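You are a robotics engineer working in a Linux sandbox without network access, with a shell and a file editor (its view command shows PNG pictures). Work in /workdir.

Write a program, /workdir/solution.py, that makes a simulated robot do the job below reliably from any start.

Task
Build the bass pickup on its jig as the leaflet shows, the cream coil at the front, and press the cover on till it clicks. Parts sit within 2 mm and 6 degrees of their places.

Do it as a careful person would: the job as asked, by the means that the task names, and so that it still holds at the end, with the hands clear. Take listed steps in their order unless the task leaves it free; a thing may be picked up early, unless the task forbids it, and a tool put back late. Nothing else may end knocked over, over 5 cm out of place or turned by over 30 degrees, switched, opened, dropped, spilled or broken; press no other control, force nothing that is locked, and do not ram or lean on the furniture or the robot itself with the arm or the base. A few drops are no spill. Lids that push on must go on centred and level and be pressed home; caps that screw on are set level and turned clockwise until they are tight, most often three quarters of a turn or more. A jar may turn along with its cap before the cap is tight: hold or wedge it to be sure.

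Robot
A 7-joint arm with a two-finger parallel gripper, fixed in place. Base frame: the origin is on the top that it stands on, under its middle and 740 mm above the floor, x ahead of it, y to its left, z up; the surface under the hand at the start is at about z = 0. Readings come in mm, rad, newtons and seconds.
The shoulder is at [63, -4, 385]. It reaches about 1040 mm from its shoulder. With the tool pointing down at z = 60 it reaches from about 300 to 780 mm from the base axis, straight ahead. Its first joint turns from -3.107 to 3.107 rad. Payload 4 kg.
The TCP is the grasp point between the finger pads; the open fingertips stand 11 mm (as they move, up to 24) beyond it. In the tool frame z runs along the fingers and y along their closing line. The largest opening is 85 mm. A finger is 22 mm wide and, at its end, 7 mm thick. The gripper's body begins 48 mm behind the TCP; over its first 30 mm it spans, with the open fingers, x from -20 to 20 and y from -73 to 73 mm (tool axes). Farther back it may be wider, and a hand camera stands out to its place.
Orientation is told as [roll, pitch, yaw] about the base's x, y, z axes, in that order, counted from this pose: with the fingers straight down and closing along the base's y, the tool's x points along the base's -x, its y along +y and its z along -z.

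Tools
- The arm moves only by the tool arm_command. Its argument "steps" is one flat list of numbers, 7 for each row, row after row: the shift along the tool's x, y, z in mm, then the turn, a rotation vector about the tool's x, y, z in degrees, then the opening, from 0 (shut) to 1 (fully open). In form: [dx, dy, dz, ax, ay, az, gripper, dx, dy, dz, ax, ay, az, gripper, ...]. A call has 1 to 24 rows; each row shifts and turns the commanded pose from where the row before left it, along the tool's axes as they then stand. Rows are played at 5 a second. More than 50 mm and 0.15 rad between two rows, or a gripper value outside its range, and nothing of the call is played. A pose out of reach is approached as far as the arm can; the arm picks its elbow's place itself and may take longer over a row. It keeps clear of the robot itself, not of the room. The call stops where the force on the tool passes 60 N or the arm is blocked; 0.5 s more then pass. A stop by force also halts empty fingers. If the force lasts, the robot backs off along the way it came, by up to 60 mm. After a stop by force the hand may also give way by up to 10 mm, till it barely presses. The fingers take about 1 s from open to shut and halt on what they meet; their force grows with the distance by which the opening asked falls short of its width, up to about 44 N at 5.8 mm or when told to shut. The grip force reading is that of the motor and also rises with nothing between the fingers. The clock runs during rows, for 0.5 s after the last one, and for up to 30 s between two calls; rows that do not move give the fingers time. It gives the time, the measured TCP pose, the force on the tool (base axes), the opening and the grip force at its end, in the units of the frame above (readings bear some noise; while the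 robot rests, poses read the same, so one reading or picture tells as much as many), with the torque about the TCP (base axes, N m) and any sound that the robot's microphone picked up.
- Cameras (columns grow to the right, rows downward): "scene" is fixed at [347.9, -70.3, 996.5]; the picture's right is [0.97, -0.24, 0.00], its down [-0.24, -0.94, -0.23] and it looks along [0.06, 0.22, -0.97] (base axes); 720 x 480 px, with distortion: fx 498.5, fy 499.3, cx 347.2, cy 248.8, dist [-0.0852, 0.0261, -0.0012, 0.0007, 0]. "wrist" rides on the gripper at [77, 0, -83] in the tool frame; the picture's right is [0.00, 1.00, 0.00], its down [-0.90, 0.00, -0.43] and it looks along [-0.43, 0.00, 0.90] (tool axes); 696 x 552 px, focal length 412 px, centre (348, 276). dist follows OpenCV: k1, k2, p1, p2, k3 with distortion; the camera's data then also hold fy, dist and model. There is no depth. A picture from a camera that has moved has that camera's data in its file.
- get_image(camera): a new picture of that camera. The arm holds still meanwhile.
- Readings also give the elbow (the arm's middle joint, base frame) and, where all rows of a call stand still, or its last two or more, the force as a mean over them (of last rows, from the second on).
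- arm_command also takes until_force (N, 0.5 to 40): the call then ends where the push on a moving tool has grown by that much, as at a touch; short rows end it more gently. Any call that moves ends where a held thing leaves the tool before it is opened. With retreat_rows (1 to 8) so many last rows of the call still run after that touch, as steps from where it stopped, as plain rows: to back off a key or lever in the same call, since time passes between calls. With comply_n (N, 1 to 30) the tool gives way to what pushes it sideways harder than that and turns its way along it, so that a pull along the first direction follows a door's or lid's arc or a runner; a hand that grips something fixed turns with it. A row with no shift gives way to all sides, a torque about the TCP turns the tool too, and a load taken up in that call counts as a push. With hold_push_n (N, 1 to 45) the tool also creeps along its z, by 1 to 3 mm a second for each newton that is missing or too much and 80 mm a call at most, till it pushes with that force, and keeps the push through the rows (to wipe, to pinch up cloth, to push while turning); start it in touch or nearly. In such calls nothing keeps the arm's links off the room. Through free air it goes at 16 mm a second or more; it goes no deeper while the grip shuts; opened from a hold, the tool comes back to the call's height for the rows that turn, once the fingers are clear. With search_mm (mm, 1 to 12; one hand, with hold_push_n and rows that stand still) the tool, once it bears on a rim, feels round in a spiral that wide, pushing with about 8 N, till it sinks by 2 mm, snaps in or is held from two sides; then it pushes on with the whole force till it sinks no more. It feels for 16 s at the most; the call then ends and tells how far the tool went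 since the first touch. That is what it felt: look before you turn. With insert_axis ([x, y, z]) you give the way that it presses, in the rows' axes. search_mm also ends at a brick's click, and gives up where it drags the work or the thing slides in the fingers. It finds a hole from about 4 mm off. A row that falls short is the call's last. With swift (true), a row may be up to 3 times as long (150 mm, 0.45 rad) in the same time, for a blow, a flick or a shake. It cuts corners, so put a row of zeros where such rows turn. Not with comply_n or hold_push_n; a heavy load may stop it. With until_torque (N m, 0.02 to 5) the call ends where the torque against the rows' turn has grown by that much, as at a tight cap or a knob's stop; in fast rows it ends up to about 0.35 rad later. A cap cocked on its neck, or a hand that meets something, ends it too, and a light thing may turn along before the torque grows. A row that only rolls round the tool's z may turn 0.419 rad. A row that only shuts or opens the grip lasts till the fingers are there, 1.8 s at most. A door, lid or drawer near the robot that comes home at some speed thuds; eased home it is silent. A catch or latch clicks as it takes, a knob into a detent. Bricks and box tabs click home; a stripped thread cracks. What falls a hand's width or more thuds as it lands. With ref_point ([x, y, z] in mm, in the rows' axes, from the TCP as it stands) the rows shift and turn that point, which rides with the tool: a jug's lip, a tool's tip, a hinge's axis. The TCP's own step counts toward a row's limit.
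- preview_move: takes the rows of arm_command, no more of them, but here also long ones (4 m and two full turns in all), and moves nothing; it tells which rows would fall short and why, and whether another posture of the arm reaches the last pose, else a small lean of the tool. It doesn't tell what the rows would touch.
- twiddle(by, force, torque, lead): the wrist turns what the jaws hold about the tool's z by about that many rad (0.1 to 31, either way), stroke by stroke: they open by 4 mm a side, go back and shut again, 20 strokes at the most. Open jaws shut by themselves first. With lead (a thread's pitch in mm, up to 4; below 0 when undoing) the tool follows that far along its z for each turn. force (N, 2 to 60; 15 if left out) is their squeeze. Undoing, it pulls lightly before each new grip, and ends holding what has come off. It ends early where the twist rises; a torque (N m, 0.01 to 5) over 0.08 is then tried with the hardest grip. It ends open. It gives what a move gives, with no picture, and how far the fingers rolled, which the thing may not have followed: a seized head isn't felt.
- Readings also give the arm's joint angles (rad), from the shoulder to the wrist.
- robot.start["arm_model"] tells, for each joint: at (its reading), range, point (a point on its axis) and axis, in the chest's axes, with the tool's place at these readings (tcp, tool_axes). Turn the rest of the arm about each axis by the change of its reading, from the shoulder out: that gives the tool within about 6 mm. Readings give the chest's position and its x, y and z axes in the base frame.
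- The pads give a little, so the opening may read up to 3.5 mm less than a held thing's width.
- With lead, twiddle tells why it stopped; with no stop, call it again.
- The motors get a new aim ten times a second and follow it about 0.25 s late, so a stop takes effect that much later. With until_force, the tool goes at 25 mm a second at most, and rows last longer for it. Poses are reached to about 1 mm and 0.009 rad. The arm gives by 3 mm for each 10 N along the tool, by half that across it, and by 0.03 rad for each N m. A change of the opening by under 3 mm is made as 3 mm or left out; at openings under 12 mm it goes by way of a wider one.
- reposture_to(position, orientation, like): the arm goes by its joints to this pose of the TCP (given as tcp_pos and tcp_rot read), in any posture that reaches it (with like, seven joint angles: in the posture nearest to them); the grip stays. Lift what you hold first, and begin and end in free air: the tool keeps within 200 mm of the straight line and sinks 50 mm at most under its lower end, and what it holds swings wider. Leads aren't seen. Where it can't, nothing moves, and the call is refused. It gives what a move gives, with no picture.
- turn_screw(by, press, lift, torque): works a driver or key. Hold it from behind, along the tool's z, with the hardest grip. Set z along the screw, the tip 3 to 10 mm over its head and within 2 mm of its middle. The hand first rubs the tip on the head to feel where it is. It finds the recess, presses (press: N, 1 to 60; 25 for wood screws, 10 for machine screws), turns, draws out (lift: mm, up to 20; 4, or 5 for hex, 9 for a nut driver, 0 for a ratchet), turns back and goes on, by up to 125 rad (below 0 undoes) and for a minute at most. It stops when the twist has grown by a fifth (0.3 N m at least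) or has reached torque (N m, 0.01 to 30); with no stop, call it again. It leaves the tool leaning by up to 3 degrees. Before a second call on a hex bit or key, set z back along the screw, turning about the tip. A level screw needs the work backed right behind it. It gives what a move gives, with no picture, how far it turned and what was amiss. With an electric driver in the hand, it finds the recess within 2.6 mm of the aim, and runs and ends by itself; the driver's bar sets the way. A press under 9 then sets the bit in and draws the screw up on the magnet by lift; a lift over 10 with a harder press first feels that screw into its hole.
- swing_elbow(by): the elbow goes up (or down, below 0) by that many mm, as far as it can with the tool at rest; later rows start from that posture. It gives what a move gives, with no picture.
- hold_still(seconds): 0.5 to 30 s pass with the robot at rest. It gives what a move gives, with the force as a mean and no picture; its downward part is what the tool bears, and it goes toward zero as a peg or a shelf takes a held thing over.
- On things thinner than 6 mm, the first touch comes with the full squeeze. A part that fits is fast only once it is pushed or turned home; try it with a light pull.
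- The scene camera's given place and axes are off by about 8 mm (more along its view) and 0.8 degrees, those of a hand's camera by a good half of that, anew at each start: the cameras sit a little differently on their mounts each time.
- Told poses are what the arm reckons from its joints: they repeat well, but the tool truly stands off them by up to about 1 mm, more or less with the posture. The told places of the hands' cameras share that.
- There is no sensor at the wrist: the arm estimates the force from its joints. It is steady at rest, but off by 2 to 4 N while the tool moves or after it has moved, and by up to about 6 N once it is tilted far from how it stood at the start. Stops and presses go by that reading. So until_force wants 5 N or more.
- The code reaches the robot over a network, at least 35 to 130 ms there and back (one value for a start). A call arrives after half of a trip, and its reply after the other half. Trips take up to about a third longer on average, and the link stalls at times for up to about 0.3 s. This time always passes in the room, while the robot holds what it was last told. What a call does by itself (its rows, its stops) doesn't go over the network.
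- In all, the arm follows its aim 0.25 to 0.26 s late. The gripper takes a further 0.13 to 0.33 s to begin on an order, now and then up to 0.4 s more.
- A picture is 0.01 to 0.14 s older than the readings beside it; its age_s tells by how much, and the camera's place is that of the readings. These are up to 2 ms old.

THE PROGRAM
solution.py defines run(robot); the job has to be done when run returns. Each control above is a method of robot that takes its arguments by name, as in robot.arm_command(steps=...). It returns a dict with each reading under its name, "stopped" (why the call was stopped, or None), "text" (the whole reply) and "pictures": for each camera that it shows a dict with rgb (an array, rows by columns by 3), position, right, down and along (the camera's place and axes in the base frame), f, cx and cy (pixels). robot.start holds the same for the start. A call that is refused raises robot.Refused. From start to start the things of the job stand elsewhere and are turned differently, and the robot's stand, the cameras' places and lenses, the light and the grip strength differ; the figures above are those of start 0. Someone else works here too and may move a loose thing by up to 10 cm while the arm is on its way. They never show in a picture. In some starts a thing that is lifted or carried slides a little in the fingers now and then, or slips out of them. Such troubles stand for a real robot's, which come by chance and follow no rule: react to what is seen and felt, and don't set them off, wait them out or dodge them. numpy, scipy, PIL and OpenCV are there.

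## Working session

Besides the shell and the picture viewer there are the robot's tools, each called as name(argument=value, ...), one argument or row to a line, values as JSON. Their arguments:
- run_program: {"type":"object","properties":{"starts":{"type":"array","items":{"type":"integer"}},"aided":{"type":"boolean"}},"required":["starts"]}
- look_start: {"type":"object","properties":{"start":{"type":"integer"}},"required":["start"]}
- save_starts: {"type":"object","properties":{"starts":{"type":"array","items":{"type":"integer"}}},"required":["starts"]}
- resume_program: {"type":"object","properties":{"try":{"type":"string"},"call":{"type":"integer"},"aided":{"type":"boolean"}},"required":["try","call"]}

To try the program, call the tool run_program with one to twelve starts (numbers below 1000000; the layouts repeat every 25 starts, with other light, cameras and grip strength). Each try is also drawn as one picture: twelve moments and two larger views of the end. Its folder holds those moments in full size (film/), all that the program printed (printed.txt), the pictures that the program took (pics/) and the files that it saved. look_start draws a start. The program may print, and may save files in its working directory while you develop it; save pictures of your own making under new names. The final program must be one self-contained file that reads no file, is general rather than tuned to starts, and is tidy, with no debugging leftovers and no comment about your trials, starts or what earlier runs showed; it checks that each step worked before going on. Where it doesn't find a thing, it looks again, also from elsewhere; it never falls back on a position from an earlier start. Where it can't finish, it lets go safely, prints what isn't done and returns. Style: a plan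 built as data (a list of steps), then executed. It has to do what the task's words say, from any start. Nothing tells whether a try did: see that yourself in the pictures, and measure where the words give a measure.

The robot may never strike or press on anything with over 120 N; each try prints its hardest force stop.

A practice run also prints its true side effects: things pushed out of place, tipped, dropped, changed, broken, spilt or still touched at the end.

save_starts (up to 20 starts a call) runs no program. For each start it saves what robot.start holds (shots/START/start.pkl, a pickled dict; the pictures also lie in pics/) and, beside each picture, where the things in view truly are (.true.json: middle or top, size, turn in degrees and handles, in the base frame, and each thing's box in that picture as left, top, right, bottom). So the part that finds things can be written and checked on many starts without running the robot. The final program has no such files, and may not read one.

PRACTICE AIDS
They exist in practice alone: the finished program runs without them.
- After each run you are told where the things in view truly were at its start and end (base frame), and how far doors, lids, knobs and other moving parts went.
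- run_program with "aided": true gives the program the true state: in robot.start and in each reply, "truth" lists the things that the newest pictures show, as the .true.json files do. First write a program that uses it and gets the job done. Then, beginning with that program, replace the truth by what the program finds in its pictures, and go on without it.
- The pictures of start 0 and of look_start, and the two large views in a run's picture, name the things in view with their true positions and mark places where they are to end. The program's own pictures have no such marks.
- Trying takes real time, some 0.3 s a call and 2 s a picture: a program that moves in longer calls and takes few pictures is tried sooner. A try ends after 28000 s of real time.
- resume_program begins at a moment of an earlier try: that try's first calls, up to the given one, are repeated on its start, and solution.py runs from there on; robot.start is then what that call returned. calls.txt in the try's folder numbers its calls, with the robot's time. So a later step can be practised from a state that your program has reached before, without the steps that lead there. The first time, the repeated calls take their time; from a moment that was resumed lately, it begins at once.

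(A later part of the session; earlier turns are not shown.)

```bash
cd /workdir; cat dev/job.py
```

```text
# ---------------------------------------------------------------- the job

Step = namedtuple("Step", "text part base seat entry let_go way")
Step.__doc__ = """One part to fit: its seat in the frame of the part it goes on, the height over the seat at which it
first meets that part, the height at which the fingers must let go, and the way it goes in."""

PLAN = [
    Step("base plate onto the jig's pins", "base plate", "jig", flat(0, 0, JIG_TOP), 9.5, 0, "lower"),
    Step("ceramic bar into the middle channel", "bar", "base plate", flat(0, 0, 3), 3, 0, "tuck_in"),
    Step("spacer into the front channel", "spacer", "base plate", flat(0, -20.9, 3), 3, 0, "tuck_in"),
    Step("spacer into the back channel", "spacer", "base plate", flat(0, 20.9, 3), 3, 0, "tuck_in"),
    Step("cream coil onto the front posts", "cream coil", "base plate", flat(0, -ROW, 13), 6, 0, "lower"),
    Step("black coil onto the back posts", "black coil", "base plate", flat(0, ROW, 13), 6, 3.4, "lower"),
    *(Step(f"pole piece into hole {k + 1} of the {coil}", "pole piece", coil, flat(x, 0, -10), 21, 10.5, "lower")
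      for coil in ("cream coil", "black coil") for k, x in enumerate(HOLES)),
    Step("cover on till it clicks", "cover", "base plate", flat(0, 0, 3), 21, 0, "snap_on"),
]

TRIES = 14
CARRY = 58.0
TOP, RIM_OPENING, TIP_ALLOWANCE = 23.0, 42.0, 0.8
REGISTERED = np.array([0.8, 0.8, 0.5, 0.001, 0.001, 0.002])
SETTLED = np.array([0.35, 0.35, 0.15, 0.001, 0.001, 0.005])
ON_SEAT = np.array([0.5, 0.35, 3.0, 0.006, 0.04, 0.006])
IN_HOLE = np.array([0.15, 0.15, 3.0, 0.002, 0.002, 0.002])
NUDGES = [(0, 0), (-0.7, 0), (0.7, 0), (0, 0.6), (0, -0.6), (-1.4, 0), (1.4, 0), (-0.8, 0.7), (-0.8, -0.7), (0.8, 0.7),
          (0.8, -0.7), (-2.2, 0), (2.2, 0)]

# A strip goes into its channel by one corner: that corner's offset toward the end wall, toward the side wall and
# upward, and how much of the sideways and of the lengthwise tilt is left.
TUCK = [(-2.0, -2.0, 5.5, 1, 1), (-2.0, -2.0, -0.3, 1, 1), (3.5, -2.0, -0.3, 1, 1), (3.5, -2.0, -0.8, 1, 0),
        (1.0, 3.0, -1.3, 1, 0), (0.5, 2.4, -1.6, 0, 0), (0, 0, -2.5, 0, 0)]


def facing(pose, frame):
    """Of a pose and its half turn, the one that points the way of the frame."""
    return pose if pose.rot[:, 0] @ frame.rot[:, 0] > 0 else pose @ flat(0, 0, 0, math.pi)


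class Builder:
    def __init__(self, robot):
        self.robot = robot
        self.arm = Arm(robot)
        self.bench = Bench()
        self.held = self.taken = self.grasp = self.amiss = None
        self.jolted = False
        self.fitted, self.perches, self.unchecked = {}, {}, set()
        self.doubted_spots, self.empty_spots, self.cramped_spots, self.dragged = [], [], [], []
        self.lucky_nudges = {}
        self.surveys = 0

    # ---- getting about

    def travel(self, goal, first=(), then=()):
        if self.arm.joints[5] < 0:
            self.carry(from_polar(azimuth(self.arm.pose.pos), 420, OVER_ALL + 90, 0, 0, polar(self.arm.pose)[5]))
            self.arm.unflip()
            trace('unflipped', self.arm.joints)  #dbg
        self.carry(goal, first, then)

    def carry(self, goal, first=(), then=()):
        arm = self.arm
        hanging = tip_reach(min(first, default=arm.width)) if self.held is None else 42.0
        height = OVER_ALL if self.bench.leaflet is None else CARRY + hanging
        rows = self.bench.route(arm.aim, goal, arm.joints[6], max(arm.opening, arm.width), height)
        if rows is None:
            raise Setback("no free way for the arm")
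        arm.glide([*first, *rows, *then])
        arm.raise_elbow()

    def view_of(self, target, distance, twist=-180, lean=0):
        """A list with a picture of the target, or an empty one if the camera cannot get there."""
        tool = self.bench.viewpoint(target, distance, rad(twist), rad(lean))
        if tool is not None:
            with contextlib.suppress(Setback):
                self.travel(tool)
                return [self.arm.look()]
        return []

    # ---- looking round

    def find_jig(self):
        """Finds the jig from high up: where the scene camera suggests it, and failing that all round the arm.

        Till the wrist camera is calibrated, the table may seem higher or lower than it is.
        """
        scene = View(self.robot.get_image(camera="scene")["pictures"]["scene"])
        guesses = [pose.pos for _, pose in Chart([scene], flat(200, 0), 700, 850, 2.5).search(JIG, keep=2, apart=60)]
        guesses += [from_polar(rad(bearing), 500, 0, 0, 0, 0).pos for bearing in range(-120, 121, 30)]
        for guess in guesses:
            views = self.view_of(guess, 410)
            for _, near in Chart(views, flat(*guess[:2]), 260, 260, 1.5).search(JIG, range(-24, 25, 6), 60, 3, 25):
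                jig, mount, score = calibrate(flat(*near.pos[:2], 0, near.yaw), self.arm.mount, views)
                trace('find jig', pp(jig), score, pp(self.arm.mount.inv() @ mount))  #dbg
                if score > 0.7:
                    self.arm.mount = mount
                    return jig, self.view_of(jig.pos, 410) + views
        raise Setback("the jig is not in sight")

    def learn_bench(self):
        """Finds the jig, its front and the leaflet, calibrates the wrist camera on the jig, and lists the parts."""
        bench = self.bench
        jig, views = self.find_jig()
        jig = fit(JIG, jig, views[:1])[0]
        if print_on(views[0], jig, 1) > print_on(views[0], jig, -1):
            jig = jig @ flat(0, 0, 0, math.pi)
        views += self.view_of(jig((0, 150, 0)), 410)
        ground = jig(np.mgrid[-250:300:10, -150:170:10, 0:1].reshape(3, -1).T)
        bench.hue = np.median(views[0].tints_at(ground[views[0].shows(ground)][None])[0], 0)[:2]
        bench.jig, bench.leaflet, bench.leaflet_half = jig, find_leaflet(views, jig), np.inf
        for twist, lean in ((-270, 0), (-225, 22), (-180, 0), (-135, -15), (-90, 0)):
            views += self.view_of(jig((0, 0, 20)), 190, twist, lean)
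        wide = self.survey_views()
        showing = [view for view in views + wide if view.shows(jig.pos[None])[0]]
        jig, mount, score = calibrate(jig, self.arm.mount, showing)
        trace('jig', pp(jig), score, 'mount', pp(CAMERA.inv() @ mount), 'leaflet', pp(jig.inv() @ bench.leaflet), print_on(views[0], jig, 1), print_on(views[0], jig, -1))  #dbg
        if score < 0.5:
            raise Setback("the pictures of the jig do not agree")
        felt = self.press(flat(*jig.pos, jig.yaw).raised(JIG_TOP), NARROW, 5) - TIP_ALLOWANCE
        trace('felt', felt, jig.pos[2] + felt)  #dbg
        jig, self.arm.mount, score = calibrate(jig.raised(felt * (abs(felt) < 3)), mount, showing, 0.02)
        trace('  again', pp(jig), score)  #dbg
        remount(views + wide, self.arm.mount)
        bench.jig, bench.leaflet = flat(*jig.pos, jig.yaw), find_leaflet(views + wide, jig)
        bench.built = [Thing(Kind("jig", JIG, WOOD), jig)]
        bench.centre_leaflet(views + wide)
        trace('leaflet', pp(jig.inv() @ bench.leaflet))  #dbg
        self.take_stock(wide)

    def survey_views(self, shift=0.0):
        rows = (-165, -15, 135)
        return [view for k, u in enumerate((-220, -70, 80, 230)) for v in rows[::1 if k % 2 else -1]
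                for view in self.view_of(self.bench.jig((u + shift, v + shift / 2, 0)), 290)]

    def take_stock(self, views, centre=None, radius=np.inf):
        """Lists the loose things anew: all of them, or those within a radius of a centre."""
        bench = self.bench
        frame = flat(*(bench.jig.pos if centre is None else centre)[:2], 0, bench.jig.yaw)

        def wanted(pos, reach=radius):
            return np.linalg.norm((pos - frame.pos)[:2]) < reach and bench.on_station(pos * (1, 1, 0), 1)[0] \
                and bench.jig.inv()(pos)[0] > STATION_LEFT - 40 and not is_among(pos, self.empty_spots)

        bench.loose = [thing for thing in bench.loose if not wanted(thing.pose.pos, radius - 15)]
        chart = Chart(views, frame, min(400, radius + 60), min(310, radius + 60), 1.5)
        bench.loose += find_things(chart, bench.hue, bench.things, wanted, self.perches)
        for t in bench.loose: trace('   stock', t.kind.name, '%.2f' % t.score, pp(t.pose))  #dbg

    def look_round(self, centre):
        targets = centre + 60 * np.array([(1, 1, 0), (1, -1, 0), (-1, -1, 0), (-1, 1, 0)])
        self.take_stock([view for target in targets for view in self.view_of(target, 260)], centre, 150)

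    def nearest(self, part):
        """The loose part of this name to take next, first any on the work; looked for anew if none is known."""
        bench = self.bench
        for again in (False, True):
            if again:
                self.surveys += 1
                self.take_stock(self.survey_views(45.0 * (self.surveys % 3 - 1) or 20.0))
            parts = [thing for thing in bench.loose if thing.kind.part == part]
            if parts:
                return min(parts, key=lambda thing: (
                    not bench.on_work(thing), len(thing.failed_grasps), thing.kind.toppled,
                    np.linalg.norm(thing.pose.pos - bench.jig.pos)))
        raise Setback(f"no {part} is in sight")

    # ---- handling

    def holds_firmly(self):
        return self.grasp.direct and self.arm.width > self.grasp.width - 3.5

    def fetch(self, part):
        """Ends with a part of this name in the fingers, held so that it can be fitted."""
        for _ in range(4):
            if self.held is None:
                self.pick(self.nearest(part))
            elif self.held.kind.part != part or not self.holds_firmly():
                put = self.set_aside()
                self.pick(put if put.kind.part == part else self.nearest(part))
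            if self.holds_firmly():
                return
        raise Setback(f"no firm hold on the {part}")

    def pick(self, thing, depth=0):
        """Takes a loose thing up, first setting aside the parts that are in the way."""
        looked = False
        for _ in range(6):
            grasp, blockers = choose_grasp(self.bench, thing)
            blockers = burdens(self.bench, thing) or blockers
            if blockers and depth < 2:
                trace('blocked by', blockers[0].kind.name)  #dbg
                self.pick(blockers[0], depth + 1)
                self.set_aside()
                looked = False
            elif grasp is None:
                self.make_room(thing)
                raise Setback(f"no way to grasp the {thing.kind.name}", thing.pose.pos)
            elif looked:
                return self.take(thing, grasp)
            else:
                self.travel(backed_off(grasp.tool, 55))
                self.confirm(thing)
                looked = True
        raise Setback(f"the way to the {thing.kind.name} does not come free")

    def make_room(self, thing):
        """Where a second round of pictures still shows no way to a thing, drags it or a block beside it a little."""
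        arm = self.arm
        if not is_among(thing.pose.pos, self.cramped_spots):
            return self.cramped_spots.append(thing.pose.pos)
        mover, start, end = choose_drag(self.bench, thing, self.dragged)
        trace('drag', mover and mover.kind.name, start and pp(mover.pose.inv() @ start @ Pose(rot=DOWN)), start and end.pos - start.pos)  #dbg
        if mover is not None:
            self.dragged.append(mover.kind)
            self.travel(start.raised(12), [0.0])
            arm.feel(line(arm.aim, start.raised(-4), 1.5), 7)
            pressed = arm.aim.raised(-3)
            end = end.raised(pressed.pos[2] - start.pos[2])
            arm.move([pressed, *line(pressed, end, 3.0), end])
            trace('  dragged', arm.pose.pos - start.pos, arm.force)  #dbg
            arm.move(line(arm.aim, arm.aim.raised(30), 10.0))

    def confirm(self, thing):
        """Checks from close by that the thing is still there; one that a second round of pictures shows is believed."""
        seen = find_again(thing, self.arm.look(), self.bench.hue, self.bench.besides(thing))
        if seen is not None:
            thing.pose = facing(seen.pose, thing.pose)
        elif not is_among(thing.pose.pos, self.doubted_spots):
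            self.doubted_spots.append(thing.pose.pos)
            raise Setback(f"the {thing.kind.name} is not where it was", thing.pose.pos)

    def take(self, thing, grasp):
        arm = self.arm
        trace('take', thing.kind.name, 'tool', pp(grasp.tool @ Pose(rot=DOWN)), 'held', pp(grasp.held), grasp.width, grasp.opening, grasp.direct)  #dbg
        self.travel(backed_off(grasp.tool, 55), [grasp.opening], [backed_off(grasp.tool, 30)])
        arm.feel(line(arm.aim, Pose(grasp.tool.pos, arm.aim.rot), 4.0), 9)
        if np.linalg.norm(arm.pose.pos - grasp.tool.pos) < (4.5 if thing.kind.toppled else 2.5):
            shut = grasp.width - 8 if grasp.width > 20 else 0.0
            arm.move([shut, shut])
            trace('  shut', pp(arm.pose.inv() @ grasp.tool), arm.width, arm.reply['grasp_force'])  #dbg
            grasp = as_felt(grasp, arm.width)
            if max(EMPTY, grasp.width - 3.5) < arm.width < grasp.width + 2:
                self.bench.loose.remove(thing)
                slip = (arm.pose.inv() @ grasp.tool).pos * (1, 0, 1)
                self.held, self.taken, self.grasp = Thing(grasp.kind, grasp.held.shifted(slip)), thing, grasp
                free = arm.aim.shifted(self.bench.way_out(thing))
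                return arm.move([0.0, *through([arm.aim, free, *lifted(free)], 10.0)])
            if is_among(thing.pose.pos, self.doubted_spots) and arm.width < shut + EMPTY:
                self.empty_spots.append(thing.pose.pos)
        trace('  miss', pp(arm.pose.inv() @ grasp.tool), arm.width)  #dbg
        thing.failed_grasps.append(grasp.tool)
        arm.move([grasp.opening, *line(arm.aim, backed_off(arm.aim, 55), 15.0)])
        twice = len(thing.failed_grasps) % 2 == 0
        raise Setback(f"the fingers missed the {thing.kind.name}", thing.pose.pos if twice else None)

    def measure_held(self):
        """Corrects where the held thing sits in the fingers, and gives the picture."""
        view = self.arm.look()
        pose, score = find_in_hand(self.held, view, self.arm.width)
        trace('  held', pp(self.held.pose.inv() @ pose), '%.2f' % score)  #dbg
        if self.arm.width < EMPTY:
            raise Setback(f"the {self.held.kind.name} has left the fingers")
        if score > 0.3:
            self.held.pose = pose
        return view

    def let_go(self, spare):
        arm = self.arm
        thing = Thing(self.held.kind, arm.pose @ self.held.pose)
        self.held = None
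        rest = arm.relaxed()
        arm.move([rest, rest, max(NARROW, self.grasp.width + spare), *line(rest, rest.raised(12), 4.0),
                  *line(rest.raised(12), backed_off(rest.raised(12), 40), 20.0), FULL_OPENING])
        return thing

    def set_aside(self):
        """Puts the held thing down, level, on a free part of the table; failing that, back where it came from."""
< truncated lines 280-326 >
...          self.amiss = None

    # ---- fitting

    def sighted(self, thing, view, in_view):
        """Where one picture shows a built thing, and how well; the jig in that picture takes out the camera's error."""
        bench, jig = self.bench, self.bench.built[0]
        seen = fit(JIG, jig.pose, [view], REGISTERED, [*bench.besides(jig), in_view])[0]
        pose, score = fit(thing.shape, seen @ jig.pose.inv() @ thing.pose, [view], SETTLED,
                          [*bench.besides(thing), in_view], (4, 2.5, 1.5))
        trace('  base', (seen.pos - jig.pose.pos), pp(thing.pose.inv() @ pose), '%.2f' % score)  #dbg
        return pose, score

    def seat_of(self, step, view=None, in_view=None):
        """Where the part of this step belongs: as reckoned, or as a picture shows it, with one more thing in view."""
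        base = next(thing for thing in self.bench.built if thing.kind.name == step.base)
        return (base.pose if view is None else self.sighted(base, view, in_view)[0]) @ step.seat

    def tool_for(self, seat):
        """The tool pose that puts the held part on its seat, the best way round."""
        ways = 12 if self.held.shape is POLE else 2
        tools = [seat @ flat(0, 0, 0, 2 * math.pi * k / ways) @ self.held.pose.inv() for k in range(ways)]
        return min(tools, key=lambda tool: (
            [not self.bench.allows(pose, self.grasp.width) for pose in [tool] + lifted(tool)], winding(tool)))

    def aim_at(self, step):
        """Hovers over the seat and measures the held part and its seat in one picture; gives the seat."""
        self.arm.clicked = False
        seat = self.seat_of(step)
        self.jolted = True
        self.unchecked.add(step)
        self.perches[step.part] = (seat.pos[2], seat.pos[2] + step.entry)
        self.travel(self.tool_for(seat).raised(step.entry + 8))
        view = self.measure_held()
        if not self.holds_firmly():
            raise Setback(f"the {step.part} has shifted in the fingers")
        seat = self.seat_of(step, view, Thing(self.held.kind, view.tool @ self.held.pose))
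        checkpoint(self, step)  #dbg
        return seat

    def enter(self, step, tool, slack, force):
        """Lowers the held part with a light force; where it meets an edge, lifts it and tries a little to the side."""
        arm = self.arm
        height = step.entry + 3.0
        lucky = self.lucky_nudges.get(step.part, (0, 0))
        for nudge in [lucky] + [nudge for nudge in NUDGES if nudge != lucky]:
            shifted = tool.shifted(flat(0, 0, 0, tool.yaw)((*nudge, 0)))
            arm.glide(line(arm.aim, shifted.raised(height)))
            bottom = arm.aim.raised((step.let_go or -3.5) - height)
            entered = arm.aim.raised(max(-6.0, bottom.pos[2] - arm.aim.pos[2] + 1.5))
            arm.feel(line(arm.aim, entered, 1.5) + line(entered, bottom, 3.0), force)
            height = arm.pose.pos[2] - tool.pos[2]
            trace('  peck', nudge, arm.pose.pos - tool.pos, arm.force)  #dbg
            if not self.holds_firmly():
                break
            if height < step.let_go + slack:
                self.lucky_nudges[step.part] = nudge
                return
            height += 2.5
        self.give_up_hold()

    def give_up_hold(self):
        """A part that does not go in is put down and taken anew."""
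        self.grasp = self.grasp._replace(direct=False)
        raise Setback(f"the {self.held.kind.part} does not go in")

    def lower(self, step, seat):
        self.enter(step, self.tool_for(seat), 1.6, 9 if self.held.shape is PLATE else 7)
        return self.let_go(4.5)

    def tuck_in(self, step, seat):
        """Dips one corner of the held strip into its channel, slides it to the walls and levels it there."""
        tool, half = self.tool_for(seat), self.held.shape.boxes[0, 1]
        end = math.copysign(1, seat.inv()(tool.pos)[0])
        side = math.copysign(1, step.seat.pos[1])
        corner = seat @ flat(end * half[0], side * half[1])
        roll = math.atan(1.6 / (2 * half[1] - 0.5)) if half[1] > 3 else rad(16)
        poses = [corner @ Pose((end * x, side * y, z), turn([-side * roll * rolled, end * rad(2.5) * pitched, 0]))
                 @ corner.inv() @ tool for x, y, z, rolled, pitched in TUCK]
        self.arm.glide(line(self.arm.aim, poses[0].raised(3)) + poses[:1])
        self.arm.move(through(poses, 2.0) + poses[-1:])
        trace('  tucked', self.arm.pose.pos - tool.pos, self.arm.force)  #dbg
        if self.arm.pose.pos[2] - tool.pos[2] > 2.2:
            self.give_up_hold()
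        return self.let_go(4.5)

    def snap_on(self, step, seat):
        """Pushes the cover down till it clicks; if it slides in the grip first, the fingertips press on its rim."""
        arm, tool = self.arm, self.tool_for(seat)
        self.enter(step, tool, 2.2, 7)
        for _ in range(9):
            if not arm.clicked and arm.pose.pos[2] > tool.pos[2] - 1.5:
                arm.move([arm.aim.raised(-2)] * 2)
                trace('  push', arm.pose.pos - tool.pos, arm.force)  #dbg
        thing = self.let_go(4.5)
        if not arm.clicked:
            self.press(seat.raised(TOP), RIM_OPENING, 42)
        return thing

    def press(self, top, opening, force):
        """Presses on a face with the fingertips till the force is there or it clicks; tells how high it was felt."""
        arm = self.arm
        tool = min((top @ flat(0, 0, tip_reach(opening), yaw) @ Pose(rot=DOWN) for yaw in (0, math.pi)), key=winding)
        self.travel(tool.raised(16), [opening])
        arm.feel(line(arm.aim, tool.raised(-3), 1.5), 7)
        for _ in range(2 + force // 5):
            arm.move([arm.aim.raised(-2.5)] * 2)
            trace('  press', arm.pose.pos - tool.pos, arm.force)  #dbg
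            if arm.clicked or arm.force[2] > force:
                break
        felt = arm.pose.pos[2] - tool.pos[2]
        arm.move([*line(arm.aim, tool.raised(40), 10.0), FULL_OPENING])
        return felt

    def look_at_work(self, across):
        """A slanting picture of the work from beside the jig or from its end."""
        frames = [self.bench.jig @ flat(0, 0, 95, rad(yaw + 90 * across)) for yaw in (0, 180)]
        self.travel(min((frame @ Pose((-40, 0, 0), DOWN) for frame in frames), key=winding))
        return self.arm.look()

    def plate_shows(self, step, view):
        """Whether the plate, once fitted, still shows on its pins."""
        newest = Thing(KINDS[step.part], self.seat_of(step))
        return step is PLAN[0] or self.sighted(self.bench.built[1], view, newest)[1] > 0.39

    def is_seated(self, step, view, leeway=2.0):
        """Whether the picture shows the part of this step down on its seat."""
        kind = KINDS[step.part]
        seat = self.seat_of(step, view, Thing(kind, self.seat_of(step)))
        upright = kind.shape is POLE
        guesses = [seat @ Pose((0, 0, rise), turn([0, pitch * rise / 40, 0])) for rise in (0, 1.5, 3, 6)
                   for pitch in ((0, 1, -1) if 0 < rise < 6 and not upright else (0,))]
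        slack = IN_HOLE if upright else ON_SEAT
        others = [thing for thing in self.bench.built if thing is not self.fitted.get(step)]
        pose, score = best_fit(kind.shape, guesses, [view], slack, others, (4, 2.5, 1.5), doubt=0.01)
        foot = corners_of(kind.shape.boxes[:1])[0, ::2]
        off = seat.inv()(pose(foot)) - foot
        trace('  seated', pp(seat.inv() @ pose), '%.2f' % score, np.abs(off).max(0))  #dbg
        down = (off < (1.8, 1.5, 1.5)).all() and (off > (-1.8, -1.5, -2.5)).all()
        return down and score > (0.25 if upright else 0.5) and self.plate_shows(step, view) \
            and tint_fits(Thing(kind, pose), [view], self.bench.hue, others, leeway)

    def inspect(self, step):
        """Tells whether the part sits, by its click or by a picture from one of two sides; gives the pictures too."""
        views, seated = [], self.arm.clicked and step.way == "snap_on"
        for across in (True, False):
            if not seated:
                views.append(self.look_at_work(across))
                seated = step.way != "snap_on" and self.is_seated(step, views[-1])
        self.unchecked.discard(step)
        return seated, views

    def fell_into_place(self, step):
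        """Whether a part has found its seat by itself: one that is listed there, or was over the work and is missed."""
        bench = self.bench
        parts = [thing for thing in bench.loose if thing.kind.part == step.part]
        there = [thing for thing in parts if np.linalg.norm(thing.pose.pos - self.seat_of(step).pos) < 4]
        missed = step in self.unchecked and len(parts) < sum(later.part == step.part for later in self.steps_left)
        if self.held or not (there or missed):
            return False
        seated = self.arm.clicked if step.way == "snap_on" else \
            all(self.is_seated(step, self.look_at_work(across), 1.2) for across in (True, False))
        self.unchecked.discard(step)
        bench.loose = [thing for thing in bench.loose if not (seated and thing in there)]
        return seated

    def unfit(self, steps):
        """Counts the parts of these steps as loose again, to be sought on the work too."""
        for step in steps:
            thing = self.fitted.pop(step)
            self.bench.built.remove(thing)
            self.perches[step.part] = (thing.pose.pos[2], thing.pose.pos[2] + step.entry)

    def check_plate(self, step, views):
        """Counts all the work as loose again if the plate has left its pins."""
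        if not any(self.plate_shows(step, view) for view in views):
            self.unfit(list(self.fitted))
            raise Setback("the base plate has left its pins", self.bench.jig.pos)

    def has_left(self, step, view):
        """Whether a picture has a free sight of a fitted part's seat, and does not show the part there."""
        thing = self.fitted[step]
        free = in_sight(view, thing.pose(top_points(thing.shape)), self.bench.besides(thing)).mean() > 0.6
        return free and not self.is_seated(step, view)

    def recheck_strips(self):
        """After a mishap over the work, checks that the strips are still in their channels, unless coils hide them."""
        strips = [step for step in self.fitted if step.way == "tuck_in"]
        if strips and any(KINDS[step.part].shape is COIL for step in self.steps_left):
            views = [self.look_at_work(across) for across in (True, False)]
            gone = [step for step in strips if all(self.has_left(step, view) for view in views)]
            if gone:
                self.check_plate(gone[0], views)
                self.unfit(gone)
                raise Setback(f"the {gone[0].part} has left its channel", self.bench.jig.pos)
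        self.jolted = False

    def take_back(self, step, thing, views):
        """Counts a part that does not sit as loose again."""
        bench = self.bench
        self.check_plate(step, views)
        guesses = along(thing.pose) + along(self.seat_of(step))
        thing.pose, thing.score = best_fit(thing.shape, guesses, views, ANYHOW, bench.things)
        trace('  astray', pp(self.seat_of(step).inv() @ thing.pose), '%.2f' % thing.score)  #dbg
        if thing.score < 0.45 or step.part == "spacer":
            self.unchecked.add(step)
            raise Setback(f"the {step.part} is not on its seat", bench.jig.pos)
        bench.loose.append(thing)
        raise Setback(f"the {step.part} does not sit right")

    # ---- working through the plan

    @property
    def steps_left(self):
        return [step for step in PLAN if step not in self.fitted]

    def do_next_step(self):
        step = self.steps_left[0]
        if self.jolted and self.held is None:
            self.recheck_strips()
        if not self.fell_into_place(step):
            self.fetch(step.part)
            thing = getattr(self, step.way)(step, self.aim_at(step))
            seated, views = self.inspect(step)
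            if not seated and thing.shape is POLE:
                self.press(self.seat_of(step).raised(TOP), 0.0, 8)
                seated, views = self.inspect(step)
            if not seated:
                self.take_back(step, thing, views)
        self.fitted[step] = Thing(KINDS[step.part], self.seat_of(step))
        self.bench.built.append(self.fitted[step])
        self.perches.pop(step.part, None)
        self.jolted = False
        trace('DONE', step.text, self.arm.reply['time'], 'call', self.robot.n)  #dbg

    def attempt(self, action):
        """Tells whether an action went through."""
        try:
            action()
        except Setback as setback:
            trace('SETBACK', setback)  #dbg
            self.amiss = self.amiss if setback.place is None else setback.place
        except (self.robot.Refused, np.linalg.LinAlgError):
            import traceback; trace('SETBACK refused', traceback.format_exc()[-300:])  #dbg
            self.arm.aim = self.arm.pose
        else:
            return True
        return False

    def persist(self, action):
        """Tries an action till it works; tells whether it did."""
        for _ in range(TRIES):
            if self.attempt(action):
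                return True
            if not self.attempt(self.recover):
                self.attempt(self.recover)
        return False

    def withdraw(self):
        """Leaves nothing in the fingers and lifts the hand clear."""
        if self.held is not None:
            self.set_aside()
        self.arm.move(line(self.arm.aim, self.arm.aim.raised(max(0.0, 200.0 - self.arm.aim.pos[2]))))


def is_among(pos, spots):
    return any(np.linalg.norm(pos - spot) < 4 for spot in spots)


def find_leaflet(views, jig):
    """A frame on the line of the leaflet's foot, behind the jig."""
    feet = Chart(views, flat(*jig((30, 215, 0))[:2], 0, jig.yaw), 200, 70, 1.5).search(LEAFLET_FOOT, yaws=360)
    if not feet:
        raise Setback("the leaflet is not in sight")
    return facing(feet[0][1], jig)


def print_on(view, jig, side):
    """How much print shows on the strip of the jig's board on one side of its block."""
    points = jig(np.mgrid[30:42:1.0, -48:48:0.7, 11.4:12].reshape(3, 12, -1).T[..., [1, 0, 2]] * (1, side, 1))
    return np.abs(np.diff(view.tints_at(points)[..., 2], axis=0)).mean()


def run(robot):
    robot = Spy(robot)  #dbg
    builder = Builder(robot)
    if builder.persist(builder.learn_bench):
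        for _ in range(3 * len(PLAN)):
            if not builder.steps_left or not builder.persist(builder.do_next_step):
                break
    builder.persist(builder.withdraw)
    left = [step.text for step in builder.steps_left]
    print("Not done: " + "; ".join(left) if left else "The pickup is built.")
run_ = run  #dbg
def run(robot):  #dbg
    try: run_(robot)  #dbg
    except Exception:  #dbg
        import traceback; trace(traceback.format_exc()); print('CRASH')  #dbg
    pickle.dump(LOG, open('log.pkl', 'wb'))  #dbg
```

```bash
cd /workdir; sed -n 278,330p dev/job.py; cat dev/find.py
```

```text
    def set_aside(self):
        """Puts the held thing down, level, on a free part of the table; failing that, back where it came from."""
        arm, held = self.arm, self.held
        self.measure_held()
        place, tool = free_place(self.bench, held.kind, held.pose, self.grasp.width, arm.pose.pos * (1, 1, 0))
        trace('aside', place and pp(place))  #dbg
        tool = tool or self.grasp.tool
        self.travel(tool.raised(12))
        if held.shape is COIL_ON_EDGE and place is not None:
            return self.tip_over(place)
        arm.feel(line(arm.aim, arm.aim.raised(-15), 1.5), 5)
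        trace('  down', arm.pose.pos - tool.pos, arm.force)  #dbg
        thing = self.let_go(10)
        if place is None:
            self.taken.failed_grasps.append(tool)
            self.bench.loose.append(self.taken)
            raise Setback("no free place on the table")
        thing.pose = flat(*thing.pose.pos[:2], place.pos[2], thing.pose.yaw)
        self.bench.loose.append(thing)
        return thing

    def tip_over(self, place):
        """Rolls a coil that stands on its edge past its balance, sets that edge down and draws the fingers off."""
        arm, bench = self.arm, self.bench
        tools = [place @ Pose((0, 5.5 * s, 6), turn([-s * rad(42), 0, 0])) @ flat(0, -5.5 * s) @ self.held.pose.inv()
                 for s in SIDES]
        tool = min(tools, key=lambda tool: (not bench.allows(tool, 20), len(bench.hits(tool(hand_skin(20)), 8))))
        arm.glide(line(arm.aim, tool, 4.0))
        arm.feel(line(arm.aim, arm.aim.raised(-10), 1.5), 7)
        trace('rolled', pp(place.inv() @ arm.pose @ self.held.pose), arm.force, arm.width)  #dbg
        self.held = None
        arm.move([20.0, 20.0, *line(arm.aim, backed_off(arm.aim, 40), 5.0)])
        raise Setback("a coil stood on its edge", place.pos)

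    def recover(self):
        """Gets the hand free after a setback, and looks round where something is amiss or has slipped out."""
        arm = self.arm
        if self.held is not None:
            place = arm.lately
            arm.play([0.0, 0.0])
            if arm.width < EMPTY:
                trace('LOST', self.held.kind.name, place, arm.pose.pos)  #dbg
                self.held, self.amiss = None, place
        start = arm.relaxed()
        clear = start.raised(max(0.0, 110.0 - start.pos[2]))
        arm.move([*line(arm.aim, start), *line(start, clear, 15.0), FULL_OPENING if self.held is None else 0.0])
        if self.amiss is not None and self.held is None:
            self.look_round(self.amiss * (1, 1, 0))
            self.amiss = None

    # ---- fitting

    def sighted(self, thing, view, in_view):


# ---------------------------------------------------------------- telling things apart

class Kind:
    """One way a thing may lie: its shape, its tint against the table's, how many there are, the heights at which to
    seek it and the least score that counts. A toppled thing names the part that it is."""

    def __init__(self, name, shape, tint, count=1, heights=(0,), least=0.5, part=None):
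        self.name, self.shape, self.tint = name, shape, tint
        self.count, self.heights, self.least = count, heights, least
        self.part = part or name
        self.toppled = part is not None
        self.spread = SPREADS.get(tint, (0.1, 0.15, 0.5))


class Thing:
    def __init__(self, kind, pose, score=1.0):
        self.kind, self.shape, self.pose, self.score = kind, kind.shape, pose, score
        self.failed_grasps = []


WOOD, MAPLE = (0.25, 0.37, 0.25), (0.16, 0.29, 0.55)
STEEL, BRASS, COPPER = (0.06, 0.08, 0.3), (0.24, 0.68, 0.1), (0.68, 0.85, -0.1)
SPREADS = {STEEL: (0.15, 0.22, 2.0), BRASS: (0.1, 0.15, 2.0), COPPER: (0.25, 0.35, 2.0)}
ANY_REST = (0, 9, 12, 15)
KINDS = {kind.name: kind for kind in (
    Kind("base plate", PLATE, BRASS, least=0.35),
    Kind("cover", COVER, STEEL),
    Kind("slotted block", SLOTTED_BLOCK, WOOD, least=0.4),
    Kind("pole block", POLE_BLOCK, WOOD, least=0.4),
    Kind("plate block", PLATE_BLOCK, WOOD, least=0.35),
    Kind("tray", TRAY, (0.87, 0.09, -0.2), least=0.2),
    Kind("cream coil", COIL, (0.10, 0.22, 0.5), heights=ANY_REST, least=0.35),
    Kind("black coil", COIL, (0.07, 0.05, -0.65), heights=ANY_REST, least=0.35),
    Kind("bar", BAR, (0.04, 0.02, -0.45), heights=ANY_REST, least=0.4),
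    Kind("spacer", SPACER, MAPLE, count=2, heights=ANY_REST),
    Kind("pole piece", POLE, STEEL, count=8, heights=ANY_REST, least=0.38),
    Kind("lying pole piece", LYING_POLE, STEEL, count=8, heights=ANY_REST, least=0.42, part="pole piece"),
    Kind("flat spacer", FLAT_SPACER, MAPLE, count=2, heights=(0, 12, 15), least=0.52, part="spacer"),
    Kind("leaning spacer", LEANING_SPACER, MAPLE, count=2, heights=(12,), least=0.5, part="spacer"),
    Kind("cream coil on edge", COIL_ON_EDGE, COPPER, heights=ANY_REST, least=0.4, part="cream coil"),
    Kind("black coil on edge", COIL_ON_EDGE, COPPER, heights=ANY_REST, least=0.4, part="black coil"))}


def table_tint(view, hue):
    """The table's tint in this picture: the hue is the camera's own, the brightness changes with the exposure."""
    tints = tint_of(view.image[::6, ::6][view.clear[::6, ::6] > 0])
    off = np.linalg.norm(tints[:, :2] - hue, axis=1)
    return np.r_[hue, np.median(tints[off <= max(0.035, np.quantile(off, 0.03)), 2])]


def top_points(shape):
    """Points spread over the top faces of a shape."""
    shares = np.array([(x, y, 1) for x in np.linspace(0.1, 0.9, 7) for y in (0.25, 0.5, 0.75)])
    return np.vstack([low + shares * (high - low) for low, high in shape.boxes])


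def nearest_views(views, pose, count=4):
    showing = [view for view in views if view.shows(pose.pos[None])[0]]
    return sorted(showing, key=lambda view: np.linalg.norm(view.camera.pos - pose.pos))[:count]


def tint_fits(thing, views, hue, others, leeway=1.0):
    points = thing.pose(top_points(thing.shape))
    tints = [view.tints_at(points[seen][None])[0] - table_tint(view, hue)
             for view in views for seen in [in_sight(view, points, others)] if seen.any()]
    if not tints:
        return False
    return np.linalg.norm((np.median(np.vstack(tints), 0) - thing.kind.tint) / thing.kind.spread) < leeway


def overlaps(thing, other):
    points = other.pose.inv()(thing.pose(top_points(thing.shape) * (1, 1, 0.4 if thing.kind.tint is WOOD else 0.7)))
    margin = np.array([1.5, 1.5, 8 if thing.kind.part == other.kind.part else -0.5])
    return inside(other.shape.boxes, points, margin).mean() > 0.2


def is_borne(thing, others):
    """Whether the table or another thing lies right under it."""
    under = thing.pose(top_points(thing.shape) * (1, 1, 0)) - 1.5 * UP
    return under[:, 2].min() < 1.5 or any(
        inside(other.shape.boxes, other.pose.inv()(under), 1.0).any() for other in others)


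def lies_in_slot(thing, others):
    for other in others:
        local = other.pose.inv() @ thing.pose
        if abs(local.pos[0]) < 8 and abs(wrap(local.yaw, math.pi)) < 0.08 \
                and any(abs(local.pos[1] - y) < 4.5 for y in SLOTS.get(other.shape, ())):
            return True
    return False


def seek_plate(kind, chart, hue, others):
    """The plate may lean on something: fits it to the brass-coloured patch from a range of tilts."""
    brass = chart.blend(10.0, lambda image, _: tint_of(image)[..., 1] - hue[1] > 0.45) + np.zeros(chart.size)
    patches = ndimage.label(ndimage.gaussian_filter(brass, 2) > 0.4)[0]
    sizes = np.bincount(patches.ravel())[1:] * chart.cell ** 2
    for label in np.flatnonzero((sizes > 2000) & (sizes < 12000)):
        points = chart.ground[patches == label + 1, :2]
        x, y = np.linalg.eigh(np.cov(points.T))[1][:, 1]
        middle = flat(*points.mean(0), 0, math.atan2(y, x))
        views = nearest_views(chart.views, middle)
        tilts = [(0, 0), (0, 14), (0, -14), (22, 0), (-22, 0)] + [(16 * t, 12 * s) for s, t in QUARTERS]
        guesses = [middle @ Pose((0, 0, 12 if any(tilt) else 4), turn(np.radians([*tilt, 0]))) for tilt in tilts]
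        if views:
            pose = best_fit(PLATE, guesses, views, ANYHOW, others, (14, 10, 7, 5, 4, 2.5, 1.5))[0]
            shifted = [pose @ flat(dx, dy) for dx, dy in ((0, 0), (7, 0), (-7, 0), (15, 0), (-15, 0), (0, 4), (0, -4))]
            yield Thing(kind, *best_fit(PLATE, shifted, views, ANYHOW, others))


def refine(shape, guess, views, slack, others, least):
    """Fits a shape from a level guess; where that fits poorly, it may lie tilted, with one end on something."""
    if shape is LEANING_SPACER:
        ways = [guess @ flat(0, y, 0, yaw) for y in (0, 2, -2) for yaw in (0, math.pi)]
        guess, slack = best_fit(shape, ways, views, slack + ROLLING, others, (4, 2.5))[0], slack + ROLLING
    if shape is LYING_POLE:
        slack = np.minimum(slack, ON_TABLE / 2)
    pose, score = fit(shape, guess, views, slack, others, (4, 2.5, 1.5))
    if score > 0.7 * least and shape in (BAR, SPACER, FLAT_SPACER, LEANING_SPACER):
        pose, score = best_fit(shape, along(pose), views, slack, others, (2.5, 1.5))
    if 0.5 * least < score < 0.7 and len(views) > 1 and shape in (BAR, SPACER, FLAT_SPACER, COIL, COVER):
        ways = [guess @ Pose(rot=turn([0, pitch, 0])) for pitch in (0.14, -0.14)]
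        tilted, better = best_fit(shape, ways, views, PROPPED, others)
        if better - 0.15 > score:
            return tilted, better - 0.15
    return flat(*pose.pos, pose.yaw), score


def seek_level(kind, chart, others, plausible, heights, slack=LEVEL_REST):
    if kind.shape is POLE:
        guesses = [guess for z in heights for guess in chart.search(POLE, (z,), 1, 40, 6.0)]
    else:
        guesses = chart.search(kind.shape, heights, 45, 200, 3.0 if kind.part == "spacer" else 6.0)
    for score, guess in guesses:
        if score > 0.6 * kind.least and plausible(Thing(kind, guess)):
            pose, agreement = refine(kind.shape, guess, nearest_views(chart.views, guess), slack, others, kind.least)
            yield Thing(kind, pose, (score + agreement) / 2)


def find_things(chart, hue, known, wanted, perches):
    """The things that a chart's pictures show besides the known ones, at places that are wanted.

    perches gives, for a part's name, further heights at which to seek it.
    """
    things = list(known)

    def plausible(thing):
        return wanted(thing.pose.pos) and not any(overlaps(thing, other) for other in things) \
            and (thing.shape is not LEANING_SPACER or lies_in_slot(thing, things)) \
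            and (thing.shape is PLATE or tint_fits(thing, nearest_views(chart.views, thing.pose), hue, things))

    def missing(kind):
        return sum(thing.kind.part == kind.part for thing in things) < kind.count

    def merit(thing):
        return thing.score - thing.kind.least - 0.25 * (thing.shape is not PLATE and not is_borne(thing, things))

    for part in dict.fromkeys(kind.part for kind in KINDS.values()):
        seen = [thing for kind in KINDS.values() if kind.part == part and missing(kind)
                for thing in (seek_plate(kind, chart, hue, things) if kind.shape is PLATE
                              else seek_level(kind, chart, things, plausible, kind.heights + perches.get(part, ())))]
        for thing in sorted(seen, key=merit, reverse=True):
            if missing(thing.kind) and merit(thing) > 0 and plausible(thing):
                things.append(thing)
    return things[len(known):]


IN_HAND = np.array([[2.0, 0.25, 1.2], [0.004, 0.05, 0.004]])
BY_POSTS = np.array([[2.0, 0.25, 1.2], [0.004, 0.05, 0.02]])


def find_in_hand(thing, view, width):
    """Where a picture shows the held thing, in the tool's frame, and how well; the pads leave it three freedoms."""
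    fingers = Thing(Kind("fingers", Shape([np.zeros((0, 9))], finger_boxes(width - 1.2)), None), view.tool)
    slack = np.sqrt(np.square(BY_POSTS if thing.shape is PLATE else IN_HAND) @ np.square(thing.pose.rot)).ravel()
    guesses = [view.tool @ thing.pose.shifted((guess.pos - thing.pose.pos) * (1, 0, 1) + (0, 0, slide))
               for slide in (0, 3, 6, 9, -3) for guess in along(thing.pose)]
    pose, score = best_fit(thing.shape, guesses, [view.unmasked()], slack, [fingers], doubt=0.018)
    return view.tool.inv() @ pose, score


def find_again(thing, view, hue, others):
    """The thing as a close picture shows it at or near the place where it was, or None."""
    def plausible(seen):
        return np.linalg.norm(seen.pose.pos - thing.pose.pos) < 12 and tint_fits(seen, [view], hue, others)

    askew = thing.shape is PLATE or thing.pose.tilt > 0.03
    seen = []
    if askew or thing.shape in (FLAT_SPACER, LEANING_SPACER):
        nearby = best_fit(thing.shape, along(thing.pose), [view], AS_BEFORE, others, doubt=0.01 if askew else 0.04)
        seen.append(Thing(thing.kind, *nearby))
    if not askew:
        chart = Chart([view], flat(*thing.pose.pos[:2]), 66, 66, 0.8)
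        seen += seek_level(thing.kind, chart, others, plausible, (thing.pose.pos[2],), AS_BEFORE)
    trace('again', thing.kind.name, [(round(s.score, 2), pp(s.pose), plausible(s)) for s in sorted(seen, key=lambda s: -s.score)[:2]])  #dbg
    good = [one for one in seen if one.score > thing.kind.least and plausible(one)]
    return max(good, key=lambda one: one.score, default=None)
```

```bash
cd /workdir; python dev/final.py; cp solution.py tmp/final_d.py; wc solution.py; cat dev/t2.sh; cat dev/inj2.py; cat dev/lib.py
```

```text
unused run 1815
unused numpy 18
unused lower 1606
unused tuck_in 1610
unused snap_on 1625
1824 lines; long: 0
 1823 11329 91500 solution.py
#!/bin/bash
# t2.sh RUN FROM_DONE [TO_DONE]: trace between two DONE counts, terse
f=$(ls -d /workdir/runs/$1* | head -1)/trace.txt
awk -v a=$2 -v b=${3:-$2} '/^DONE/{n++} n>=a && n<=b' $f | awk '/^  pic/{p=$2; next} {print (p!=""? "#" p " ":"") $0; p=""}' | grep -v "${X:-ckpt\|  base\|  held\|seated\|  peck\|tucked\|  push\|arm was stopped}" | grep -v "stock ${S:-NONE}" | sed 's/; the commanded pose.*one//; s/np.float64//g; s/np.True_//g; s/np.False_/F/g; s/\([0-9]\)\.\([0-9]\)[0-9]\([ )]\)/\1.\2\3/g; s/-0\.0\([ )]\)/0\1/g; s/\([ (]\)0\.0\([ )]\)/\10\2/g; s/\([ (]\)0\.0\([ )]\)/\10\2/g; s/  */ /g; s/ held (.*) \([0-9.]* [0-9.]* [TF]\).*/ \1/; s/pole piece/pole/; s/SETBACK/!!/' | cut -c1-${W:-120}
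_take, _aim, _play = Builder.take, Builder.aim_at, Arm.play  #dbg
_rng = np.random.default_rng()  #dbg
_P = {'base plate': .3, 'bar': .2, 'spacer': .2, 'cream coil': .3, 'black coil': .3, 'pole piece': .1, 'cover': .3}  #dbg
_Q = {'base plate': .35, 'bar': .2, 'spacer': .15, 'cream coil': .35, 'black coil': .3, 'pole piece': .25, 'cover': .6}  #dbg
_n = {}  #dbg
class Opening(Pose):  #dbg
    def __init__(self, pose, arm, width): self._pos, self.rot, self.arm, self.width = pose.pos, pose.rot, arm, width  #dbg
    @property  #dbg
    def pos(self):  #dbg
        if self.arm is not None and self.arm.playing: self.arm.opening, self.arm = self.width, None  #dbg
        return self._pos  #dbg
def drop_in(self, path, k, what):  #dbg
    arm = self.arm; arm.playing = False  #dbg
    path = list(path[:k + 5]); where = self.bench.jig.inv()(path[min(k + 1, len(path) - 1)].pos)  #dbg
    path[k] = Opening(path[k], arm, max(12.5, self.grasp.width + 4)); arm.playing = True  #dbg
    path += [arm.aim if not isinstance(path[-1], Pose) else Pose(path[-1]._pos if isinstance(path[-1], Opening) else path[-1].pos, path[-1].rot)] * 3  #dbg
    _play(arm, path); trace('INJ', what, self.held.kind.name, np.round(where))  #dbg
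    _n[self.held.kind.part] = _n.get(self.held.kind.part, 0) + 1  #dbg
    raise Setback("the arm was stopped on its way")  #dbg
def spare(part): return _n.get(part, 0) < (3 if part == 'pole piece' else 1)  #dbg
def take_inj(self, thing, grasp):  #dbg
    if not spare(thing.kind.part) or _rng.random() > _P[thing.kind.part]: return _take(self, thing, grasp)  #dbg
    def move(path):  #dbg
        if self.held is None: return Arm.move(self.arm, path)  #dbg
        drop_in(self, path, int(_rng.integers(3, len(path) - 1)), 'lift')  #dbg
    self.arm.move = move  #dbg
    try: return _take(self, thing, grasp)  #dbg
    finally: del self.arm.move  #dbg
def aim_inj(self, step):  #dbg
    if not spare(step.part) or _rng.random() > _Q[step.part]: return _aim(self, step)  #dbg
    self.arm.glide = lambda path: drop_in(self, path, int(_rng.integers(max(0, len(path) - 6), len(path))), 'carry')  #dbg
    try: return _aim(self, step)  #dbg
    finally: del self.arm.glide  #dbg
Builder.take, Builder.aim_at = take_inj, aim_inj  #dbg
TRIES = 9  #dbg
import pickle,sys,time,json,glob,os
MODS=open('/workdir/dev/ORDER').read().split()
exec(compile(''.join(open(f'/workdir/dev/{n}.py').read() for n in MODS),'/workdir/tmp/all.py','exec'))
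open('/workdir/tmp/all.py','w').write(''.join(open(f'/workdir/dev/{n}.py').read() for n in MODS))
np.set_printoptions(precision=2,suppress=True,linewidth=170)
def trace(*a): print(*a)
def overlay(view,items,zoom=2,pad=25,gamma=1,full=False):
    pts=[];
    for sh,pose in items:
        p,t=sh.seen_from(pose.inv()(view.camera.pos)); p=pose(p); pts.append(view.project(p[view.shows(p)]))
    uv=np.vstack(pts) if pts else np.zeros((0,2))
    if full or not len(uv): lo=np.array([0,0]); hi=np.array([696,552])
    else: lo=np.maximum(uv.min(0)-pad,0).astype(int); hi=(uv.max(0)+pad).astype(int)
    im=cv2.resize(view.rgb[lo[1]:hi[1],lo[0]:hi[0],::-1],None,fx=zoom,fy=zoom,interpolation=cv2.INTER_CUBIC)
    im=(255*(im/255.)**gamma).astype(np.uint8)
    for u in (uv-lo+.5)*zoom-.5: cv2.circle(im,tuple(np.round(u*16).astype(int)),14 if zoom>1.5 else 8,(255,0,255),-1,cv2.LINE_AA,4)
    return im
def sheet(ims,cols,out='/workdir/tmp/a.png'):
    h=max(i.shape[0] for i in ims);w=max(i.shape[1] for i in ims)
    ims=[cv2.copyMakeBorder(i,0,h-i.shape[0],0,w-i.shape[1],0) for i in ims]
    while len(ims)%cols: ims.append(np.zeros_like(ims[0]))
    cv2.imwrite(out,np.vstack([np.hstack(ims[i:i+cols]) for i in range(0,len(ims),cols)]))
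def pp(p): return '(%.2f %.2f %.2f | %.2f %.2f %.2f)'%(*p.pos,*np.degrees(Rotation.from_matrix(p.rot).as_euler('xyz')))
def tool_of(r): return Pose(r["tcp_pos"], Rotation.from_euler("xyz", r["tcp_rot"]).as_matrix() @ DOWN)
def views(run):
    run=f'/workdir/runs/{run}' if os.path.isdir(f'/workdir/runs/{run}') else glob.glob(f'/workdir/runs/{run}*')[0]
    L=pickle.load(open(run+'/log.pkl','rb')); m=Pose(*L[-1]['mount'])
    old=np.linalg.norm(m.pos)<50
    V=[View(l['pic'],tool_of(l['reply']),CAMERA@m if old else m,l['reply']['gripper_width']) for l in L]
    if old:
        g=pickle.load(open(sorted(glob.glob(run+'/state_*.pkl'))[0],'rb'))['jig']
        jig,m,sc=calibrate(Pose(*g),CAMERA@m,[v for v in V[:19] if v.shows(g[0][None])[0]])
        for v in V: v.camera=v.tool@m
        L[0]['jig']=jig; L[0]['score']=sc
    else: L[0]['jig']=Pose(*pickle.load(open(sorted(glob.glob(run+'/state_*.pkl'))[0],'rb'))['jig'])
    L[0]['run']=run; L[0]['mount']=m
    return V,L
def state(L,n=None):
    f=sorted(glob.glob(L[0]['run']+'/state_*.pkl'),key=lambda p:int(p.split('_')[-1][:-4]))
    return pickle.load(open(f[0] if n is None else L[0]['run']+f'/state_{n}.pkl','rb'))
def crop(view,pos,half=60,zoom=3,gamma=1,items=()):
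    c=view.project(np.array(pos,float)); lo=np.clip(c-half,0,[696-2*half,552-2*half]).astype(int); hi=lo+2*half
    im=cv2.resize(view.rgb[lo[1]:hi[1],lo[0]:hi[0],::-1],None,fx=zoom,fy=zoom,interpolation=cv2.INTER_CUBIC)
    im=(255*(im/255.)**gamma).astype(np.uint8)
    for sh,pose in items:
        p,t=sh.seen_from(pose.inv()(view.camera.pos))
        for u in (view.project(pose(p))-lo+.5)*zoom-.5: cv2.circle(im,tuple(np.round(u*16).astype(int)),12,(255,0,255),-1,cv2.LINE_AA,4)
    return im
def truth(l,*names): return [(t['name'],t['centre'],t.get('turn'),t.get('size')) for t in l['truth'] or [] if any(n in t['name'] for n in names)]
def P6(x,y,z,a,b,c): return Pose((x,y,z),Rotation.from_euler('xyz',[a,b,c],degrees=True).as_matrix())
def offline(L,n=None):
    """a Builder without robot, from checkpoint n"""
    s=state(L,n); b=Builder.__new__(Builder); b.bench=Bench(); P=lambda p: None if p is None else Pose(*p)
    T=lambda ts:[Thing(KINDS.get(n) or Kind("jig",JIG,WOOD),P(p)) for n,p in ts]
    b.bench.jig,b.bench.leaflet,b.bench.hue=P(s['jig']),P(s['leaflet']),s['hue']; b.bench.leaflet_half=222; b.empty_spots=[]; b.perches={}
    b.bench.loose,b.bench.built=T(s['loose']),T(s['built'])
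    d=L[0]['jig']@b.bench.built[0].pose.inv()
    for t in b.bench.things: t.pose=d@t.pose
    b.bench.jig=flat(*L[0]['jig'].pos,L[0]['jig'].yaw)
    b.fitted=dict(zip(PLAN,b.bench.built[1:]))
    return b,PLAN[s['step']],s
def events(L,word):
    pic=ck=None
    for line in open(L[0]['run']+'/trace.txt'):
        if line.startswith('  pic'): pic=int(line.split()[1])
        if line.startswith('  ckpt'): ck=int(line.split()[1])
        if line.startswith(word): yield pic,ck,line.strip()
def plain_views(run,jig):
    """views of a run without log: told cameras, calibrated on the jig"""
    V={}
    for f in sorted(glob.glob(f'/workdir/runs/{run}/pics/*wrist.png')):
        n=int(f.split('/')[-1].split('_')[0]); pic=json.load(open(f[:-3]+'json')); pic['rgb']=cv2.imread(f)[...,::-1].copy()
        V[n]=View(pic,camera_of(pic)@CAMERA.inv(),CAMERA,85.)
    first=[v for v in list(V.values())[1:20] if v.shows(jig.pos[None])[0]]
    jig,m,sc=calibrate(jig,CAMERA,first); remount(V.values(),m); print('cal',pp(jig),sc)
    b=Builder.__new__(Builder); b.bench=bench=Bench(); b.empty_spots=[]; b.perches={}; b.fitted={}
    vs=list(V.values())[1:20]
    ground = jig(np.mgrid[-250:300:10, -150:170:10, 0:1].reshape(3, -1).T)
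    bench.hue = np.median(vs[0].tints_at(ground[vs[0].shows(ground)][None])[0], 0)[:2]
    feet = Chart(vs[:3], flat(*jig((30, 215, 0))[:2], 0, jig.yaw), 200, 70, 1.5).search(LEAFLET_FOOT, yaws=120)
    bench.jig, bench.leaflet = flat(*jig.pos,jig.yaw), facing(feet[0][1], jig)
    bench.built=[Thing(Kind("jig", JIG, WOOD), jig)]; bench.centre_leaflet(vs)
    return V,b
```

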